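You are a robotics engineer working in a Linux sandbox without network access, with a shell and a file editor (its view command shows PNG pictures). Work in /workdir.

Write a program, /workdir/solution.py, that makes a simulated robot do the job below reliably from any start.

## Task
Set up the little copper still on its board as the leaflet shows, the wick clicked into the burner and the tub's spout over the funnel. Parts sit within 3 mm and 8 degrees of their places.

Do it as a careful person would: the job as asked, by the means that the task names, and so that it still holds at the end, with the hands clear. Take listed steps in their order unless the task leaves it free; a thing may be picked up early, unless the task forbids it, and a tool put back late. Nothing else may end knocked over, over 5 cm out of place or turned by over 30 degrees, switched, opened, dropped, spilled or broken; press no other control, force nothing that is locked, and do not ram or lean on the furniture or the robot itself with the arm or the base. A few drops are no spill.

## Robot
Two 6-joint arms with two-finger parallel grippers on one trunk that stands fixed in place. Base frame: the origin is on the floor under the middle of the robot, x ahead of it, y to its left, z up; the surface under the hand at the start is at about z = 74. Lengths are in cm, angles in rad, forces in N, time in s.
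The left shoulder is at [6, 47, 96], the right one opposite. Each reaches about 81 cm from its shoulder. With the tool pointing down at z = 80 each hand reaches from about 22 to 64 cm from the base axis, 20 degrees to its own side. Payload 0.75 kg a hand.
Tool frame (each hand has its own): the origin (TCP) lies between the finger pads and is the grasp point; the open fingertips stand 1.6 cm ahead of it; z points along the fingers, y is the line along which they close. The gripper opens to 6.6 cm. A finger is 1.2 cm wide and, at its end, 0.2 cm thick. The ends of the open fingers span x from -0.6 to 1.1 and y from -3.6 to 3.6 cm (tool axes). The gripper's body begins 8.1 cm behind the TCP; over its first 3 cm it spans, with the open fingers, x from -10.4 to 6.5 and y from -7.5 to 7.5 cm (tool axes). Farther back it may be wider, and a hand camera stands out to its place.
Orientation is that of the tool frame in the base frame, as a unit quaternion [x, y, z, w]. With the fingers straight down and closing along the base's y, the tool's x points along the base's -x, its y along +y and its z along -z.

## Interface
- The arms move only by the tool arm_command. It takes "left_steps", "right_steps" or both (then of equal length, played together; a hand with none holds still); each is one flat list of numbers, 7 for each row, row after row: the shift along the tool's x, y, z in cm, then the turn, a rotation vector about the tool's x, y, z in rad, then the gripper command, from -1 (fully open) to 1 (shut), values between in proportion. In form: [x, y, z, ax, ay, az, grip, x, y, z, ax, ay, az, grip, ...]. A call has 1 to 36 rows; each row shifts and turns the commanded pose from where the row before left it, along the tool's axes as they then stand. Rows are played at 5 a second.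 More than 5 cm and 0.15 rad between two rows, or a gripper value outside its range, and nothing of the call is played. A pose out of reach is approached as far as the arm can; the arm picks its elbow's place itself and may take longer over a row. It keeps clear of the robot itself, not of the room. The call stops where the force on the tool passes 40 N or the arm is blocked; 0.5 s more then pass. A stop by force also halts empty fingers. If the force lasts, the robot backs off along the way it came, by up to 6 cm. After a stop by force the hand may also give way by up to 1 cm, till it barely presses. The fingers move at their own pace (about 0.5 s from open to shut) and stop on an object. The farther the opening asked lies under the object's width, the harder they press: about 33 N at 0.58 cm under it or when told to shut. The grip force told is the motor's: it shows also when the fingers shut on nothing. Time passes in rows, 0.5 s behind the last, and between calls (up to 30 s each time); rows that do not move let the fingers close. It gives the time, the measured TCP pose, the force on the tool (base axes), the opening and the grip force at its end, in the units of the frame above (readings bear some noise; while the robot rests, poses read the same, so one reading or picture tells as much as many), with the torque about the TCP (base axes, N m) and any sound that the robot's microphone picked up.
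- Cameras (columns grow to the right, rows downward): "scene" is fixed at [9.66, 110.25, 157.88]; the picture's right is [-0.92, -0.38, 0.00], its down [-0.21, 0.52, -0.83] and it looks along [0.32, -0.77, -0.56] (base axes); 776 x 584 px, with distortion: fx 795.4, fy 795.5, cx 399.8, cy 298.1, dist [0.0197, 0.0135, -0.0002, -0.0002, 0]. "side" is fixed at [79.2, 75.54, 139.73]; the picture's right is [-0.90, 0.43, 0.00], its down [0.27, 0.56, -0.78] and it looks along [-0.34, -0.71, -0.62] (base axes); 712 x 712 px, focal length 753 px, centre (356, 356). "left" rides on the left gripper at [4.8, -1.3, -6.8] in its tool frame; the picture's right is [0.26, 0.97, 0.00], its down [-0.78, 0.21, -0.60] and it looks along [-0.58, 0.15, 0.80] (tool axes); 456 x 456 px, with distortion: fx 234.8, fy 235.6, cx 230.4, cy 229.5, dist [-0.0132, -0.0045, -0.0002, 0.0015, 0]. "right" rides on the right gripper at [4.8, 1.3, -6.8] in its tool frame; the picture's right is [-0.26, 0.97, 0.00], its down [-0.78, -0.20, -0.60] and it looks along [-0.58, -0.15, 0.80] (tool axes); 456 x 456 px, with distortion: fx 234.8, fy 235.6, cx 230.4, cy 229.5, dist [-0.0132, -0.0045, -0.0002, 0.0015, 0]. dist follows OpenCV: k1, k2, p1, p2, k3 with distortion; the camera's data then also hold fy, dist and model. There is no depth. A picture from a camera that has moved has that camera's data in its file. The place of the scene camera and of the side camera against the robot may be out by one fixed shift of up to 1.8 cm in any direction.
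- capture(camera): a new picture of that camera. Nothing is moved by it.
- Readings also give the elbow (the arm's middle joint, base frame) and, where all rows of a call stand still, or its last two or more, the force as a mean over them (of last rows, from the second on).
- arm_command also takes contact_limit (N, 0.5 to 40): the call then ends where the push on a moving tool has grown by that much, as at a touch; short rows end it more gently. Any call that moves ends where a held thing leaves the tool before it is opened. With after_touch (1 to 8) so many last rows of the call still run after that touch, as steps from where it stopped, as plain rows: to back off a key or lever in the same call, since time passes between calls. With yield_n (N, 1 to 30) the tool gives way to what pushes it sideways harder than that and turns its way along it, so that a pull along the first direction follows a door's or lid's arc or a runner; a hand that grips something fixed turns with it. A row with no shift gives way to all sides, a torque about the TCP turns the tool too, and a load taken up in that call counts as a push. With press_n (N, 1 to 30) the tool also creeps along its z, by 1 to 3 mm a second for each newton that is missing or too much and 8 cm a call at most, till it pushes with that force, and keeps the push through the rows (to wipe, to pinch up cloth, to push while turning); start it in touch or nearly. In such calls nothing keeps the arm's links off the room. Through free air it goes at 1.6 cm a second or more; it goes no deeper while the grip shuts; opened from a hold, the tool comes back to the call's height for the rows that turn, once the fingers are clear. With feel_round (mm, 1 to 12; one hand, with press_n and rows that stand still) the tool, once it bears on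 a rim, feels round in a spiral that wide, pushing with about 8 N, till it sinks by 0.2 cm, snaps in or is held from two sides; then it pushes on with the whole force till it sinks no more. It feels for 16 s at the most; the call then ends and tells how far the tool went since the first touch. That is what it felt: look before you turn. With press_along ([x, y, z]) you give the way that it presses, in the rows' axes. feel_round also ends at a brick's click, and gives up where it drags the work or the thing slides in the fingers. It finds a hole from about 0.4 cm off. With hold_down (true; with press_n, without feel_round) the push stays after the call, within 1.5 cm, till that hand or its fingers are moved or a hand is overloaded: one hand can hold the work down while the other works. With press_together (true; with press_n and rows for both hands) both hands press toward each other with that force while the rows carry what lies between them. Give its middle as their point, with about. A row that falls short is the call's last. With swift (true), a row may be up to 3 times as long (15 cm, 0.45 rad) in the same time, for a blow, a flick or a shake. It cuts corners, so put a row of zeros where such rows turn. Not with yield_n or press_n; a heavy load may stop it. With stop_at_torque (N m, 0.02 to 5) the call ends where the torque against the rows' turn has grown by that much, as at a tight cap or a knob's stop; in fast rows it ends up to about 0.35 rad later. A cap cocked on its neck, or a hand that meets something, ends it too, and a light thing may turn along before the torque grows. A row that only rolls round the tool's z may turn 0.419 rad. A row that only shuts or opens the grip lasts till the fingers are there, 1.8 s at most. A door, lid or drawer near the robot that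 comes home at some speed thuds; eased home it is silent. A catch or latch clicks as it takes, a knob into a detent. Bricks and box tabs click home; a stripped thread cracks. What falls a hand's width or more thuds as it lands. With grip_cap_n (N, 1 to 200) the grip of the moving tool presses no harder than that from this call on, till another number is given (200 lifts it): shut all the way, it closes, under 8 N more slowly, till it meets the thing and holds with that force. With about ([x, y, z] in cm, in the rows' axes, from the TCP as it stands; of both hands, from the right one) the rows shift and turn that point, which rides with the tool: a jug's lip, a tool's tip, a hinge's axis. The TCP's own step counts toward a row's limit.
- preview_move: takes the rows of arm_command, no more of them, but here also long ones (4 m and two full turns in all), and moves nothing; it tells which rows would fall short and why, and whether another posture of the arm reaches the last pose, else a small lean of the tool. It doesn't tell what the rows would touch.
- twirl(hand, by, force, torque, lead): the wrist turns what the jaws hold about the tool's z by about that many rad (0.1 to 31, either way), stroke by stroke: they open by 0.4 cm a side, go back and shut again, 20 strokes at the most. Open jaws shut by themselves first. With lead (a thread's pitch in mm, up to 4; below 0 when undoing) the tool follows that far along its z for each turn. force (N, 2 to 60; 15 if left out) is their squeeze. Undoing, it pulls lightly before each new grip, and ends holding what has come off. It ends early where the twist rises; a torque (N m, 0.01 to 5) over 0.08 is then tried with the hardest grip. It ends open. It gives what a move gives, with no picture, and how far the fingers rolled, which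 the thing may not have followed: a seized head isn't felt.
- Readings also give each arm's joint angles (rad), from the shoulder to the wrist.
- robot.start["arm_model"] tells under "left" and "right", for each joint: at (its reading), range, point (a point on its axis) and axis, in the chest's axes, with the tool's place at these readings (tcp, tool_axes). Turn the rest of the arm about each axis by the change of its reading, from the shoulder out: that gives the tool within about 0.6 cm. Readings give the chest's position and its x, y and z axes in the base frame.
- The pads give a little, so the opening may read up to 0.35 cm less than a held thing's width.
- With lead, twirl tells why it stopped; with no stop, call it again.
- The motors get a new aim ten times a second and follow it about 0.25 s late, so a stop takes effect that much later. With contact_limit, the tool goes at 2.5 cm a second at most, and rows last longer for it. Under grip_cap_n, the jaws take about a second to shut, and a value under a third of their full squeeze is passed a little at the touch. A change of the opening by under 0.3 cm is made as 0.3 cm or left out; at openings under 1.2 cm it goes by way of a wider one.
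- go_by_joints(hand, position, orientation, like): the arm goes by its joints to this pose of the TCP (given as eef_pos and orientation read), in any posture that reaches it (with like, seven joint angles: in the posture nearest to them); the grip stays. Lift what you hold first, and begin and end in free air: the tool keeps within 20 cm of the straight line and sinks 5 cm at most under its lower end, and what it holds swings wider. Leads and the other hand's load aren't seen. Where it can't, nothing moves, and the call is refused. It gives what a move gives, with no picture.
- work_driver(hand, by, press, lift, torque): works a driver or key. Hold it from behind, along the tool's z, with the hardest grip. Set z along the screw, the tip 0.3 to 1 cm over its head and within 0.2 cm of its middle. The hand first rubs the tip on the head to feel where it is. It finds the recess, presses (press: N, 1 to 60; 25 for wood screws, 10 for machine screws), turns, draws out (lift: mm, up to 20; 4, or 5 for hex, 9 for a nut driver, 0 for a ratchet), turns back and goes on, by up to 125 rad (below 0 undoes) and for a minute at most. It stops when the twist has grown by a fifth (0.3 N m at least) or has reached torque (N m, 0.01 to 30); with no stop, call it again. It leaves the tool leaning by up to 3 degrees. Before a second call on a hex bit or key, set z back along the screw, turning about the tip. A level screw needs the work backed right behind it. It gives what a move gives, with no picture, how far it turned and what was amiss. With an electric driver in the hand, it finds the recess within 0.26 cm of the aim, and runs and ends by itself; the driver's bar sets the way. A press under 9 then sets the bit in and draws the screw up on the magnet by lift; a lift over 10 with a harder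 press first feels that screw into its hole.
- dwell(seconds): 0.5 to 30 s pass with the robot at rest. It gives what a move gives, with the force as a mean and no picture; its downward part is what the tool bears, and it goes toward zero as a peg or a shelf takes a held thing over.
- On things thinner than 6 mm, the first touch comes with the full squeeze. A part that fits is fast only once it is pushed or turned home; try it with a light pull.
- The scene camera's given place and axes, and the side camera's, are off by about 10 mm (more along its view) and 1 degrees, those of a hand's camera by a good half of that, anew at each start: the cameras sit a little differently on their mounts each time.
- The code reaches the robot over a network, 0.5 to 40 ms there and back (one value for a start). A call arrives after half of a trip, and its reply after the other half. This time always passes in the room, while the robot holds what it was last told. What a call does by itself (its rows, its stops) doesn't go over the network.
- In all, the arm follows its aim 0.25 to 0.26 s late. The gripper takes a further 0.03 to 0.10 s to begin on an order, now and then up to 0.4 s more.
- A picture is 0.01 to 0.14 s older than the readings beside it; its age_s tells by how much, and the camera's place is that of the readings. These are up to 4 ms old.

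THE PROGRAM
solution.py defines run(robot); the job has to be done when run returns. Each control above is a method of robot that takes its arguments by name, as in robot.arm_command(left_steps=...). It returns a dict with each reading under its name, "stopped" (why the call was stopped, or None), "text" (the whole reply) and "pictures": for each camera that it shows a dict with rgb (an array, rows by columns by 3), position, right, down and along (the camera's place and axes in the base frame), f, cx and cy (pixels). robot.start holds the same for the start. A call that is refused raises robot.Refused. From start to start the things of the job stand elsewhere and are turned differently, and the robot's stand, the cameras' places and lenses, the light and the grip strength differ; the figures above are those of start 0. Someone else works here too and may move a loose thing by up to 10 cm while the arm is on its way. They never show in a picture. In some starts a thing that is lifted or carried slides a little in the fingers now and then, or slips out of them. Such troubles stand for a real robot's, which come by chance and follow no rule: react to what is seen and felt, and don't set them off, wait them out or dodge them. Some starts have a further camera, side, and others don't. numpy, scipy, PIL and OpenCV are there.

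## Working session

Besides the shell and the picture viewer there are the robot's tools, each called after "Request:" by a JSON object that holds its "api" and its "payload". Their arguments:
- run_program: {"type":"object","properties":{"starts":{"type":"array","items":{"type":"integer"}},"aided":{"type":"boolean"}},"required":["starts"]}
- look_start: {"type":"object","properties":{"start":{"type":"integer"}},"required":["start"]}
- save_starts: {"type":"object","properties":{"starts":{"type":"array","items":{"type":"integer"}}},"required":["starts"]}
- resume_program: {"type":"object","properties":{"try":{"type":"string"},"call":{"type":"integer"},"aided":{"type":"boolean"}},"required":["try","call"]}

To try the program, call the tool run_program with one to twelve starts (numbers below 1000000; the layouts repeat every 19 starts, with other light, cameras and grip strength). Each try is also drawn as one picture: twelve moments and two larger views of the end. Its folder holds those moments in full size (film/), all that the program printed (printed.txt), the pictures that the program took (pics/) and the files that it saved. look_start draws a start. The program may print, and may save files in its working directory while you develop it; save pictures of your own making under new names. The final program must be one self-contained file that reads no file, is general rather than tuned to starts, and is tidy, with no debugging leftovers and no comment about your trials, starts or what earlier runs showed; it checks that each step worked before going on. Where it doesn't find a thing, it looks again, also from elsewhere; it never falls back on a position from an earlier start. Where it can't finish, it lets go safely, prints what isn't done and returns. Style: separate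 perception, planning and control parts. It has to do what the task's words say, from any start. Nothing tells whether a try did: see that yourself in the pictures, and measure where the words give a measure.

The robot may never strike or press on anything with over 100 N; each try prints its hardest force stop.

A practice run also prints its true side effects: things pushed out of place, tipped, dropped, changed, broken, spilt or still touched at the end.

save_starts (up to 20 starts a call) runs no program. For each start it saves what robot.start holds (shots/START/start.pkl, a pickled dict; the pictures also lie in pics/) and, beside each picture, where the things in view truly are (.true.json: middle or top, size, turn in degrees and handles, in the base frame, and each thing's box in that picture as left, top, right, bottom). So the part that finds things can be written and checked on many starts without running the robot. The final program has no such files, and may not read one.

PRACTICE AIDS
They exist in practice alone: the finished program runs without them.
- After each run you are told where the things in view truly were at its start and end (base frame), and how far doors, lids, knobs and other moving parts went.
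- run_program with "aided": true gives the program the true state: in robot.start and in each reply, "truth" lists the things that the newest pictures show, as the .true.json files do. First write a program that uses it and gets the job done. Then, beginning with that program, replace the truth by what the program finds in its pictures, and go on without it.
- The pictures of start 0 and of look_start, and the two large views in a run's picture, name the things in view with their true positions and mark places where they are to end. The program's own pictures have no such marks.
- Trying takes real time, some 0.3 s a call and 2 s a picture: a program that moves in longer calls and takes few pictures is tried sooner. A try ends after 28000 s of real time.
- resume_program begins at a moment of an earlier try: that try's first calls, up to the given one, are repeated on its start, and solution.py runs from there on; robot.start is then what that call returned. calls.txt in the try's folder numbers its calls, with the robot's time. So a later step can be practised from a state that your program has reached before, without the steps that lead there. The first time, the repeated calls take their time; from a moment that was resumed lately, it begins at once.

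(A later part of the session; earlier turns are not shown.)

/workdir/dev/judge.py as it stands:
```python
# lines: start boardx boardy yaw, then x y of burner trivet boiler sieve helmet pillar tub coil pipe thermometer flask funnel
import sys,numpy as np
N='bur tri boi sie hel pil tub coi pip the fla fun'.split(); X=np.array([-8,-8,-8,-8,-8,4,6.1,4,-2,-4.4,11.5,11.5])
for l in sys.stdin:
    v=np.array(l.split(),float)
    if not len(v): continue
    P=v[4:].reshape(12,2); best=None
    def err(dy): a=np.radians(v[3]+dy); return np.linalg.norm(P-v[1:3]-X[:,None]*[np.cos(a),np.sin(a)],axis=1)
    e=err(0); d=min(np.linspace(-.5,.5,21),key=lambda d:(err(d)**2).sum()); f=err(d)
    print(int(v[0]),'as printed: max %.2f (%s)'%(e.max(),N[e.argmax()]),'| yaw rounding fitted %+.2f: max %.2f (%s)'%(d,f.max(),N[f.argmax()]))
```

Request:
{"api": "run_program", "payload": {"starts": [440,441,442,443,444,445,446,447,448]}}

```text
start 440: the program ran to its end; ended at 1088 s after 1011 calls; force stops 0; side effects: none; picture: runs/063_start440/film.png
truly, at the start (base frame, cm): still board middle [46.2, 2.2, 75.5], turned 87.0 degrees; spirit burner middle [34.5, 42.6, 75.3], turned 109.0 degrees; iron trivet middle [37.0, 28.2, 77.1], turned 94.0 degrees; copper boiler middle [55.7, 28.3, 78.4], turned 155.0 degrees; mash sieve middle [38.9, 51.4, 75.6], turned -25.0 degrees; copper helmet middle [58.9, 45.3, 77.3], turned 161.0 degrees; oak pillar middle [49.4, -27.7, 78.3], turned -178.0 degrees; cooling tub middle [35.9, -45.5, 77.9], turned 120.0 degrees; copper coil middle [64.8, -25.3, 78.2], turned 86.0 degrees; swan neck pipe middle [30.7, 0.0, 79.5], turned -87.0 degrees; dial thermometer middle [62.8, 13.2, 75.7], turned -31.0 degrees;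 blue flask middle [40.5, -20.2, 76.8], turned 79.0 degrees; small funnel middle [49.4, -18.6, 75.5], turned -101.0 degrees; wick plug middle [62.8, 4.2, 75.0], turned 1.0 degrees; pipe holder middle [30.5, 3.0, 76.5], turned -87.0 degrees
truly, at the end (base frame, cm): still board middle [46.3, 2.2, 75.5], turned 87.0 degrees; spirit burner middle [45.7, -5.8, 76.7], turned -161.0 degrees; iron trivet middle [45.8, -5.9, 78.5], turned 162.0 degrees; copper boiler middle [45.8, -5.9, 85.4], turned 149.0 degrees; mash sieve middle [45.7, -5.8, 89.9], turned 176.0 degrees; copper helmet middle [45.8, -5.8, 92.3], turned 67.0 degrees; oak pillar middle [46.5, 6.2, 79.6], turned -112.0 degrees; cooling tub middle [46.5, 8.4, 87.1], turned 90.0 degrees; copper coil middle [46.5, 6.2, 88.5], turned 148.0 degrees; swan neck pipe middle [46.1, 0.2, 96.0], turned 87.0 degrees; dial thermometer middle [46.0, -2.1, 100.6], turned -23.0 degrees; blue flask middle [46.8, 13.7, 78.2], turned 15.0 degrees; small funnel middle [46.8, 13.6, 81.4], turned -168.0 degrees; wick plug middle [45.7, -5.8, 78.4], turned 52.0 degrees
The still is set up.

start 441: the program ran to its end; ended at 845 s after 812 calls; force stops 0; side effects: none; picture: runs/063_start441/film.png
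truly, at the start (base frame, cm): still board middle [52.6, 3.0, 75.5], turned -97.0 degrees; spirit burner middle [43.6, 51.6, 75.3], turned -84.0 degrees; iron trivet middle [43.2, 29.3, 77.1], turned -138.0 degrees; copper boiler middle [59.9, 41.0, 78.4], turned -91.0 degrees; mash sieve middle [34.8, 45.5, 75.6], turned -82.0 degrees; copper helmet middle [54.9, 53.7, 77.3], turned -59.0 degrees; oak pillar middle [55.8, -33.7, 78.3], turned -1.0 degrees; cooling tub middle [33.1, -27.0, 77.9], turned -58.0 degrees; copper coil middle [44.8, -19.2, 78.2], turned -87.0 degrees; swan neck pipe middle [28.6, 0.3, 79.5], turned -90.0 degrees; dial thermometer middle [53.1, 31.7, 75.7], turned 8.0 degrees; blue flask middle [49.0, -37.2, 76.8], turned -2.0 degrees; small funnel middle [36.3, 14.6, 75.5], turned -117.0 degrees; wick plug middle [30.3, 30.3, 75.0], turned -38.0 degrees; pipe holder middle [28.6, 3.4, 76.5], turned -90.0 degrees
truly, at the end (base frame, cm): still board middle [52.6, 3.0, 75.5], turned -97.0 degrees; spirit burner middle [53.6, 10.9, 76.7], turned 180.0 degrees; iron trivet middle [53.5, 10.9, 78.5], turned -108.0 degrees; copper boiler middle [53.5, 11.0, 85.4], turned -118.0 degrees; mash sieve middle [53.5, 10.9, 89.9], turned 165.0 degrees; copper helmet middle [53.4, 11.0, 92.3], turned -135.0 degrees; oak pillar middle [52.0, -1.0, 79.6], turned 54.0 degrees; cooling tub middle [51.9, -3.0, 87.1], turned -96.0 degrees; copper coil middle [52.1, -0.9, 88.5], turned -150.0 degrees; swan neck pipe middle [52.8, 5.1, 96.0], turned -97.0 degrees; dial thermometer middle [53.0, 7.4, 100.6], turned -76.0 degrees; blue flask middle [51.1, -8.4, 78.2], turned -9.0 degrees; small funnel middle [51.1, -8.3, 81.4], turned -134.0 degrees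; wick plug middle [53.6, 10.9, 78.4], turned 101.0 degrees
A step did not work: the boiler is not where it was believed to be
The still is set up.

start 442: the program ran to its end; ended at 867 s after 811 calls; force stops 0; side effects: none; picture: runs/063_start442/film.png
truly, at the start (base frame, cm): still board middle [50.0, 0.4, 75.5], turned -92.0 degrees; spirit burner middle [50.6, 41.7, 75.3], turned 118.0 degrees; iron trivet middle [33.4, 30.5, 77.1], turned -19.0 degrees; copper boiler middle [51.3, 25.8, 78.4], turned -135.0 degrees; mash sieve middle [65.9, 48.6, 75.6], turned 16.0 degrees; copper helmet middle [63.5, 39.8, 77.3], turned -112.0 degrees; oak pillar middle [41.8, -33.1, 78.3], turned -20.0 degrees; cooling tub middle [54.4, -25.3, 77.9], turned 32.0 degrees; copper coil middle [62.0, -10.5, 78.2], turned -174.0 degrees; swan neck pipe middle [31.6, -6.2, 79.5], turned -91.0 degrees; dial thermometer middle [36.0, 12.7, 75.7], turned 27.0 degrees; blue flask middle [30.2, -24.9, 76.8], turned 6.0 degrees; small funnel middle [43.0, -19.6, 75.5], turned -129.0 degrees; wick plug middle [37.2, -7.7, 75.0], turned 38.0 degrees; pipe holder middle [31.6, -3.1, 76.5], turned -91.0 degrees
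truly, at the end (base frame, cm): still board middle [50.0, 0.4, 75.5], turned -92.0 degrees; spirit burner middle [50.1, 8.4, 76.7], turned -28.0 degrees; iron trivet middle [50.2, 8.3, 78.5], turned -52.0 degrees; copper boiler middle [50.2, 8.2, 85.4], turned -151.0 degrees; mash sieve middle [50.2, 8.2, 89.9], turned -31.0 degrees; copper helmet middle [50.0, 8.3, 92.3], turned -149.0 degrees; oak pillar middle [49.8, -3.6, 79.6], turned 21.0 degrees; cooling tub middle [49.8, -5.7, 87.1], turned -92.0 degrees; copper coil middle [49.8, -3.7, 88.5], turned -164.0 degrees; swan neck pipe middle [49.8, 2.3, 96.0], turned -91.0 degrees; dial thermometer middle [49.8, 4.6, 100.6], turned 72.0 degrees; blue flask middle [49.5, -11.1, 78.2], turned -26.0 degrees; small funnel middle [49.6, -11.0, 81.4], turned -88.0 degrees; wick plug middle [50.1, 8.4, 78.4], turned 123.0 degrees
A step did not work: the left arm stopped: stopped in row 11 (left hand): the held thing left the tool; the commanded pose is now the measured one
A step did not work: the right arm stopped: stopped in row 4 (right hand): the held thing left the tool; the commanded pose is now the measured one
The still is set up.

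start 443: the program ran to its end; ended at 1106 s after 1036 calls; force stops 0; side effects: none; picture: runs/063_start443/film.png
truly, at the start (base frame, cm): still board middle [45.7, 1.4, 75.5], turned 98.0 degrees; spirit burner middle [33.9, 54.4, 75.3], turned -135.0 degrees; iron trivet middle [38.9, 35.3, 77.1], turned -105.0 degrees; copper boiler middle [57.3, 25.7, 78.4], turned 178.0 degrees; mash sieve middle [34.7, 45.1, 75.6], turned -176.0 degrees; copper helmet middle [68.3, 47.3, 77.3], turned 58.0 degrees; oak pillar middle [41.1, -22.9, 78.3], turned 7.0 degrees; cooling tub middle [56.3, -27.3, 77.9], turned 75.0 degrees; copper coil middle [64.0, 13.7, 78.2], turned -107.0 degrees; swan neck pipe middle [30.8, -3.9, 79.5], turned -92.0 degrees; dial thermometer middle [46.9, 23.4, 75.7], turned -14.0 degrees; blue flask middle [64.5, -16.5, 76.8], turned -85.0 degrees; small funnel middle [33.5, -24.4, 75.5], turned -111.0 degrees; wick plug middle [50.9, 51.3, 75.0], turned 38.0 degrees; pipe holder middle [30.9, -0.8, 76.5], turned -92.0 degrees
truly, at the end (base frame, cm): still board middle [45.7, 1.4, 75.5], turned 98.0 degrees; spirit burner middle [46.8, -6.5, 76.7], turned 43.0 degrees; iron trivet middle [46.8, -6.6, 78.5], turned 129.0 degrees; copper boiler middle [46.7, -6.6, 85.4], turned 179.0 degrees; mash sieve middle [46.7, -6.6, 89.9], turned 35.0 degrees; copper helmet middle [46.8, -6.5, 92.3], turned -30.0 degrees; oak pillar middle [45.2, 5.4, 79.6], turned 75.0 degrees; cooling tub middle [44.8, 7.6, 87.1], turned 101.0 degrees; copper coil middle [45.2, 5.4, 88.5], turned -160.0 degrees; swan neck pipe middle [46.0, -0.5, 96.0], turned 98.0 degrees; dial thermometer middle [46.3, -2.9, 100.6], turned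 49.0 degrees; blue flask middle [44.1, 12.7, 78.2], turned -28.0 degrees; small funnel middle [44.1, 12.8, 81.4], turned 12.0 degrees
A step did not work: the right arm stopped: out of reach
A step did not work: the pipe is not where it was believed to be
The still is set up.

start 444: the program ran to its end; ended at 731 s after 741 calls; force stops 0; side effects: none; picture: runs/063_start444/film.png
truly, at the start (base frame, cm): still board middle [50.0, 0.2, 75.5], turned -95.0 degrees; spirit burner middle [38.4, 46.4, 75.3], turned -92.0 degrees; iron trivet middle [34.7, 36.5, 77.1], turned -10.0 degrees; copper boiler middle [53.0, 36.0, 78.4], turned -90.0 degrees; mash sieve middle [68.1, 30.0, 75.6], turned 128.0 degrees; copper helmet middle [51.5, 49.9, 77.3], turned -77.0 degrees; oak pillar middle [30.0, -21.3, 78.3], turned -102.0 degrees; cooling tub middle [48.3, -29.0, 77.9], turned -179.0 degrees; copper coil middle [32.8, -39.5, 78.2], turned -111.0 degrees; swan neck pipe middle [32.0, 0.7, 79.5], turned -98.0 degrees; dial thermometer middle [60.9, 20.6, 75.7], turned -152.0 degrees; blue flask middle [37.5, -27.1, 76.8], turned 107.0 degrees; small funnel middle [37.2, -20.0, 75.5], turned -107.0 degrees; wick plug middle [37.9, 27.0, 75.0], turned 94.0 degrees; pipe holder middle [32.4, 3.7, 76.5], turned -98.0 degrees
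truly, at the end (base frame, cm): still board middle [50.0, 0.2, 75.5], turned -95.0 degrees; spirit burner middle [50.6, 8.2, 76.7], turned 101.0 degrees; iron trivet middle [50.7, 8.1, 78.5], turned -65.0 degrees; copper boiler middle [50.7, 8.1, 85.4], turned -120.0 degrees; mash sieve middle [50.7, 8.2, 89.9], turned 91.0 degrees; copper helmet middle [50.7, 8.1, 92.3], turned -148.0 degrees; oak pillar middle [49.6, -3.8, 79.6], turned -140.0 degrees; cooling tub middle [49.4, -5.9, 87.1], turned -96.0 degrees; copper coil middle [49.7, -3.9, 88.5], turned 3.0 degrees; swan neck pipe middle [50.2, 2.1, 96.0], turned -95.0 degrees; dial thermometer middle [50.3, 4.6, 100.6], turned -144.0 degrees; blue flask middle [49.0, -11.3, 78.2], turned 132.0 degrees; small funnel middle [49.0, -11.2, 81.4], turned -70.0 degrees; wick plug middle [50.6, 8.2, 78.4], turned 84.0 degrees
The still is set up.

start 445: the program ran to its end; ended at 878 s after 847 calls; force stops 0; side effects: none; picture: runs/063_start445/film.png
truly, at the start (base frame, cm): still board middle [44.8, 2.5, 75.5], turned -89.0 degrees; spirit burner middle [29.1, 44.2, 75.3], turned 96.0 degrees; iron trivet middle [36.3, 30.1, 77.1], turned -164.0 degrees; copper boiler middle [52.3, 27.2, 78.4], turned -87.0 degrees; mash sieve middle [41.2, 56.8, 75.6], turned -174.0 degrees; copper helmet middle [54.6, 40.4, 77.3], turned 9.0 degrees; oak pillar middle [41.9, -23.8, 78.3], turned -32.0 degrees; cooling tub middle [57.5, -8.0, 77.9], turned -87.0 degrees; copper coil middle [48.6, -40.4, 78.2], turned 103.0 degrees; swan neck pipe middle [33.6, 0.2, 79.5], turned -89.0 degrees; dial thermometer middle [45.4, 46.5, 75.7], turned 18.0 degrees; blue flask middle [60.0,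 -25.5, 76.8], turned -42.0 degrees; small funnel middle [41.7, -31.7, 75.5], turned -136.0 degrees; wick plug middle [31.6, 19.6, 75.9], turned 134.0 degrees; pipe holder middle [33.5, 3.3, 76.5], turned -89.0 degrees
truly, at the end (base frame, cm): still board middle [44.8, 2.5, 75.5], turned -89.0 degrees; spirit burner middle [44.7, 10.5, 76.7], turned -122.0 degrees; iron trivet middle [44.7, 10.4, 78.5], turned 161.0 degrees; copper boiler middle [44.6, 10.4, 85.4], turned -119.0 degrees; mash sieve middle [44.6, 10.5, 89.9], turned 55.0 degrees; copper helmet middle [44.6, 10.5, 92.3], turned -46.0 degrees; oak pillar middle [44.8, -1.4, 79.6], turned -16.0 degrees; cooling tub middle [44.8, -3.6, 87.1], turned -89.0 degrees; copper coil middle [44.8, -1.5, 88.5], turned -171.0 degrees; swan neck pipe middle [44.7, 4.6, 96.0], turned -90.0 degrees; dial thermometer middle [44.7, 6.9, 100.6], turned -88.0 degrees; blue flask middle [44.9, -8.9, 78.2], turned 52.0 degrees; small funnel middle [45.0, -8.9, 81.4], turned -115.0 degrees; wick plug middle [44.7, 10.5, 78.4], turned 95.0 degrees
The still is set up.

start 446: the program ran to its end; ended at 871 s after 815 calls; force stops 0; side effects: none; picture: runs/063_start446/film.png
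truly, at the start (base frame, cm): still board middle [46.2, -3.1, 75.5], turned -96.0 degrees; spirit burner middle [31.5, 48.2, 75.3], turned 91.0 degrees; iron trivet middle [50.2, 50.4, 77.1], turned -179.0 degrees; copper boiler middle [55.1, 26.8, 78.4], turned 10.0 degrees; mash sieve middle [44.2, 39.4, 75.6], turned -94.0 degrees; copper helmet middle [62.8, 43.6, 77.3], turned 32.0 degrees; oak pillar middle [59.3, -14.0, 78.3], turned -24.0 degrees; cooling tub middle [61.7, -33.3, 77.9], turned -11.0 degrees; copper coil middle [28.7, -40.0, 78.2], turned 14.0 degrees; swan neck pipe middle [28.8, -6.0, 79.5], turned -91.0 degrees; dial thermometer middle [29.5, 9.8, 76.5], turned -83.0 degrees; blue flask middle [50.2, -39.4, 76.8], turned -76.0 degrees; small funnel middle [36.0, -24.5, 75.5], turned 24.0 degrees; wick plug middle [29.7, 25.2, 75.0], turned -105.0 degrees; pipe holder middle [28.9, -2.9, 76.5], turned -91.0 degrees
truly, at the end (base frame, cm): still board middle [46.2, -3.1, 75.5], turned -96.0 degrees; spirit burner middle [47.2, 4.7, 76.7], turned -47.0 degrees; iron trivet middle [47.1, 4.8, 78.5], turned 123.0 degrees; copper boiler middle [47.1, 4.8, 85.4], turned -16.0 degrees; mash sieve middle [47.1, 4.8, 89.9], turned -175.0 degrees; copper helmet middle [47.0, 4.8, 92.3], turned -36.0 degrees; oak pillar middle [45.8, -7.1, 79.6], turned 3.0 degrees; cooling tub middle [45.6, -9.2, 87.1], turned -96.0 degrees; copper coil middle [45.9, -7.1, 88.5], turned 101.0 degrees; swan neck pipe middle [46.5, -1.2, 96.0], turned -95.0 degrees; dial thermometer middle [46.7, 1.1, 100.6], turned -15.0 degrees; blue flask middle [44.9, -14.5, 78.2], turned -6.0 degrees; small funnel middle [45.0, -14.5, 81.4], turned 72.0 degrees; wick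 plug middle [47.2, 4.7, 78.4], turned 64.0 degrees
A step did not work: the funnel is not where it was believed to be
The still is set up.

start 447: the program ran to its end; ended at 803 s after 752 calls; force stops 0; side effects: none; picture: runs/063_start447/film.png
truly, at the start (base frame, cm): still board middle [48.6, 8.0, 75.5], turned -90.0 degrees; spirit burner middle [41.3, 49.7, 75.3], turned 104.0 degrees; iron trivet middle [42.6, 33.5, 77.1], turned -126.0 degrees; copper boiler middle [58.6, 35.2, 78.4], turned 23.0 degrees; mash sieve middle [33.8, 52.5, 75.6], turned 131.0 degrees; copper helmet middle [58.4, 48.1, 77.3], turned -113.0 degrees; oak pillar middle [33.8, -31.9, 78.3], turned -6.0 degrees; cooling tub middle [63.6, -20.3, 77.9], turned -28.0 degrees; copper coil middle [62.2, -5.2, 78.2], turned -173.0 degrees; swan neck pipe middle [29.8, -4.7, 79.5], turned -86.0 degrees; dial thermometer middle [28.8, 7.3, 77.0], turned -86.0 degrees; blue flask middle [36.9, -23.8, 76.8], turned -61.0 degrees; small funnel middle [51.9, -12.7, 75.5], turned -171.0 degrees; wick plug middle [37.9, 15.5, 75.0], turned -137.0 degrees; pipe holder middle [29.5, -1.6, 76.5], turned -86.0 degrees
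truly, at the end (base frame, cm): still board middle [48.6, 8.0, 75.5], turned -90.0 degrees; spirit burner middle [48.6, 16.1, 76.7], turned 8.0 degrees; iron trivet middle [48.7, 16.0, 78.5], turned -150.0 degrees; copper boiler middle [48.7, 16.0, 85.4], turned -8.0 degrees; mash sieve middle [48.7, 16.1, 89.9], turned 15.0 degrees; copper helmet middle [48.7, 16.0, 92.3], turned -156.0 degrees; oak pillar middle [48.6, 4.1, 79.6], turned -86.0 degrees; cooling tub middle [48.6, 2.0, 87.1], turned -90.0 degrees; copper coil middle [48.6, 4.1, 88.5], turned -153.0 degrees; swan neck pipe middle [48.6, 10.0, 96.0], turned -90.0 degrees; dial thermometer middle [48.6, 12.4, 100.6], turned -52.0 degrees; blue flask middle [48.5, -3.4, 78.2], turned 32.0 degrees; small funnel middle [48.5, -3.4, 81.4], turned -133.0 degrees; wick plug middle [48.6, 16.1, 78.4], turned 82.0 degrees
The still is set up.

start 448: the program ran to its end; ended at 984 s after 969 calls; force stops 0; side effects: none; picture: runs/063_start448/film.png
truly, at the start (base frame, cm): still board middle [48.8, 11.5, 75.5], turned -92.0 degrees; spirit burner middle [40.0, 64.8, 75.3], turned -32.0 degrees; iron trivet middle [44.9, 51.7, 77.1], turned 173.0 degrees; copper boiler middle [48.1, 36.8, 78.4], turned -97.0 degrees; mash sieve middle [62.8, 37.0, 75.6], turned -137.0 degrees; copper helmet middle [62.0, 14.0, 77.3], turned 40.0 degrees; oak pillar middle [61.2, -24.9, 78.3], turned 24.0 degrees; cooling tub middle [54.2, -10.6, 77.9], turned 9.0 degrees; copper coil middle [40.1, -8.5, 78.2], turned -91.0 degrees; swan neck pipe middle [29.4, 9.8, 79.5], turned -96.0 degrees; dial thermometer middle [29.9, 23.5, 76.5], turned -69.0 degrees; blue flask middle [36.1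, -16.9, 76.8], turned 116.0 degrees; small funnel middle [35.6, -31.9, 75.5], turned -109.0 degrees; wick plug middle [36.7, 29.9, 75.0], turned 101.0 degrees; pipe holder middle [29.7, 12.9, 76.5], turned -96.0 degrees; leaflet middle [77.6, 11.8, 87.3], turned -90.0 degrees
truly, at the end (base frame, cm): still board middle [48.8, 11.5, 75.5], turned -92.0 degrees; spirit burner middle [49.0, 19.4, 76.7], turned -161.0 degrees; iron trivet middle [48.9, 19.5, 78.5], turned 57.0 degrees; copper boiler middle [49.1, 19.4, 85.4], turned -145.0 degrees; mash sieve middle [49.1, 19.4, 89.9], turned -164.0 degrees; copper helmet middle [49.2, 19.4, 92.3], turned 55.0 degrees; oak pillar middle [48.6, 7.5, 79.6], turned 132.0 degrees; cooling tub middle [48.5, 5.4, 87.1], turned -93.0 degrees; copper coil middle [48.5, 7.5, 88.5], turned -66.0 degrees; swan neck pipe middle [48.8, 13.5, 96.0], turned -93.0 degrees; dial thermometer middle [48.9, 15.9, 100.6], turned 2.0 degrees; blue flask middle [48.4, 0.0, 78.2], turned 93.0 degrees; small funnel middle [48.4, 0.0, 81.4], turned -164.0 degrees; wick plug middle [49.0, 19.4, 78.4], turned 118.0 degrees; pipe holder middle [29.8, 13.0, 76.5], turned -97.0 degrees
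A step did not work: the coil is not where it was believed to be
The still is set up.
```

```bash
cd /workdir && cmp solution.py dev/final_060.py && python dev/judge.py <<'E'
440 46.3 2.2 87 45.7 -5.8 45.8 -5.9 45.8 -5.9 45.7 -5.8 45.8 -5.8 46.5 6.2 46.5 8.4 46.5 6.2 46.1 0.2 46.0 -2.1 46.8 13.7 46.8 13.6
441 52.6 3.0 -97 53.6 10.9 53.5 10.9 53.5 11.0 53.5 10.9 53.4 11.0 52.0 -1.0 51.9 -3.0 52.1 -0.9 52.8 5.1 53.0 7.4 51.1 -8.4 51.1 -8.3
442 50.0 0.4 -92 50.1 8.4 50.2 8.3 50.2 8.2 50.2 8.2 50.0 8.3 49.8 -3.6 49.8 -5.7 49.8 -3.7 49.8 2.3 49.8 4.6 49.5 -11.1 49.6 -11.0
443 45.7 1.4 98 46.8 -6.5 46.8 -6.6 46.7 -6.6 46.7 -6.6 46.8 -6.5 45.2 5.4 44.8 7.6 45.2 5.4 46.0 -0.5 46.3 -2.9 44.1 12.7 44.1 12.8
444 50.0 0.2 -95 50.6 8.2 50.7 8.1 50.7 8.1 50.7 8.2 50.7 8.1 49.6 -3.8 49.4 -5.9 49.7 -3.9 50.2 2.1 50.3 4.6 49.0 -11.3 49.0 -11.2
445 44.8 2.5 -89 44.7 10.5 44.7 10.4 44.6 10.4 44.6 10.5 44.6 10.5 44.8 -1.4 44.8 -3.6 44.8 -1.5 44.7 4.6 44.7 6.9 44.9 -8.9 45.0 -8.9
446 46.2 -3.1 -96 47.2 4.7 47.1 4.8 47.1 4.8 47.1 4.8 47.0 4.8 45.8 -7.1 45.6 -9.2 45.9 -7.1 46.5 -1.2 46.7 1.1 44.9 -14.5 45.0 -14.5
447 48.6 8.0 -90 48.6 16.1 48.7 16.0 48.7 16.0 48.7 16.1 48.7 16.0 48.6 4.1 48.6 2.0 48.6 4.1 48.6 10.0 48.6 12.4 48.5 -3.4 48.5 -3.4
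448 48.8 11.5 -92 49.0 19.4 48.9 19.5 49.1 19.4 49.1 19.4 49.2 19.4 48.6 7.5 48.5 5.4 48.5 7.5 48.8 13.5 48.9 15.9 48.4 0.0 48.4 0.0
E
cat > dev/around.py <<'E'
import sys,glob,cv2,numpy as np
def shots(run):
    caps=[l.split() for l in open(f'/workdir/runs/{run}/calls.txt') if 'capture' in l]
    fs=sorted([f for f in glob.glob(f'/workdir/runs/{run}/pics/*.png') if not f.split('/')[-1].startswith('000')],key=lambda f:int(f.split('/')[-1].split('_')[0]))
    return caps,fs
rows=[]
for run in sys.argv[1:]:
    caps,fs=shots(run)
    for c in [int(l.split()[0]) for l in open(f'/workdir/runs/{run}/calls.txt') if 'go_by_joints' in l][2:]:
        i=max(j for j,x in enumerate(caps) if int(x[0])<c); ims=[]
        for j in (i-1,i,i+1,i+2,i+3):
            im=cv2.resize(cv2.imread(fs[j])[::-1,::-1].copy(),(256,256)); cv2.putText(im,'%s c%s %ss'%(run[-3:],caps[j][0],caps[j][1]),(4,14),0,.45,(0,255,255)); ims.append(im)
        rows.append(np.hstack(ims)); print(run,'stop before call',c)
cv2.imwrite('/workdir/v/a.png',np.vstack(rows))
E
python dev/around.py 063_start442 063_start443
```

```text
440 as printed: max 0.18 (bur) | yaw rounding fitted -0.20: max 0.18 (tub)
441 as printed: max 0.18 (hel) | yaw rounding fitted +0.10: max 0.17 (hel)
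442 as printed: max 0.40 (the) | yaw rounding fitted +0.50: max 0.37 (the)
443 as printed: max 0.17 (tub) | yaw rounding fitted -0.20: max 0.17 (tub)
444 as printed: max 0.13 (coi) | yaw rounding fitted +0.05: max 0.12 (coi)
445 as printed: max 0.14 (fla) | yaw rounding fitted -0.10: max 0.13 (fla)
446 as printed: max 0.23 (bur) | yaw rounding fitted -0.30: max 0.19 (bur)
447 as printed: max 0.14 (sie) | yaw rounding fitted -0.45: max 0.12 (bur)
448 as printed: max 0.18 (tri) | yaw rounding fitted -0.05: max 0.19 (tri)
063_start442 stop before call 335
063_start442 stop before call 501
063_start443 stop before call 773
```

View /workdir/v/a.png

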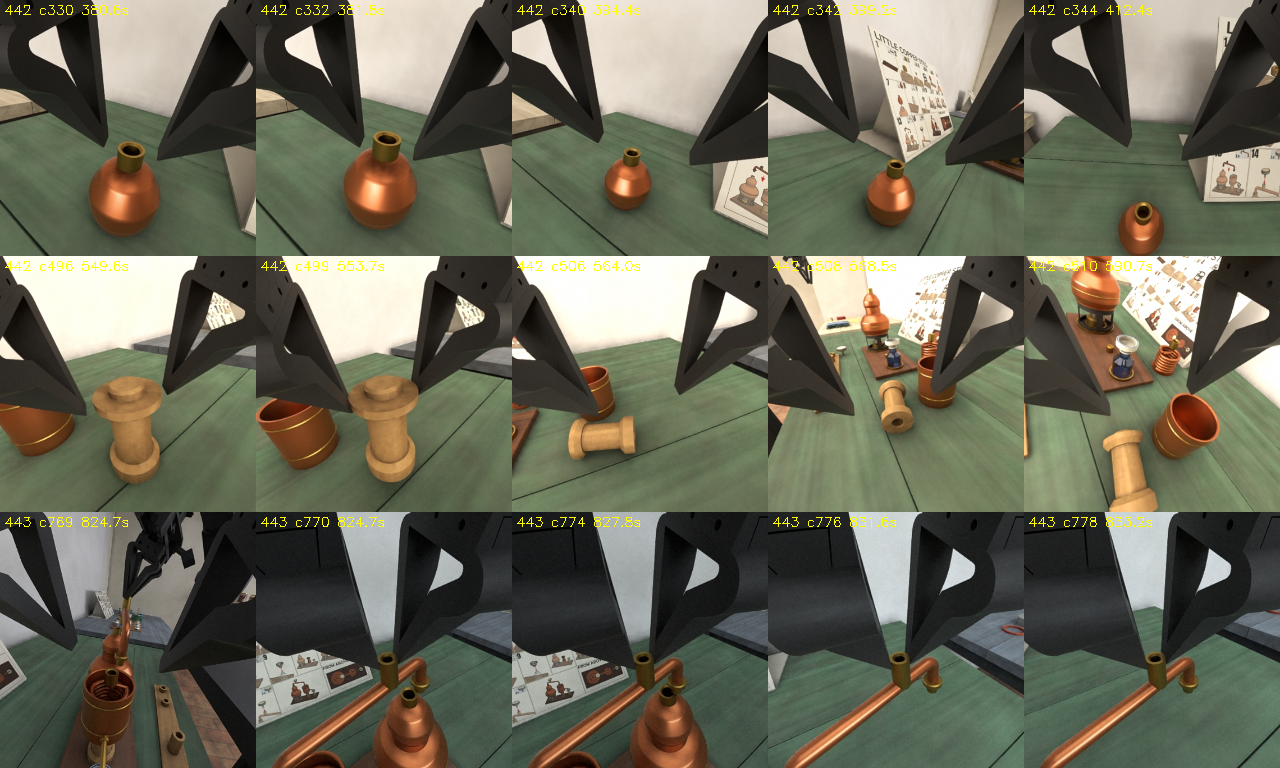

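```bash
cd /workdir && md5sum solution.py dev/final_060.py && wc -l src/*.py solution.py && ls && grep -n "pull_to_plan" -r src
```

```text
1fd83125f98b626e0d8d6a61d67ae15a  solution.py
1fd83125f98b626e0d8d6a61d67ae15a  dev/final_060.py
   154 src/a_geometry.py
   177 src/b_shapes.py
   265 src/c_parts.py
   170 src/d_picture.py
   149 src/e_belief.py
   166 src/f_tracker.py
   295 src/g_finder.py
   144 src/h_space.py
   547 src/i_plans.py
   137 src/j_arm.py
   188 src/k_rig.py
   259 src/l_skills.py
   138 src/m_job.py
  2800 solution.py
  5589 total
__pycache__
dev
pics
runs
shots
solution.py
src
start0
v
src/l_skills.py:165:        pull = pull_to_plan(belief, name) if seat is SEATS[name] else np.zeros(3)
src/i_plans.py:58:def pull_to_plan(belief, name):
```

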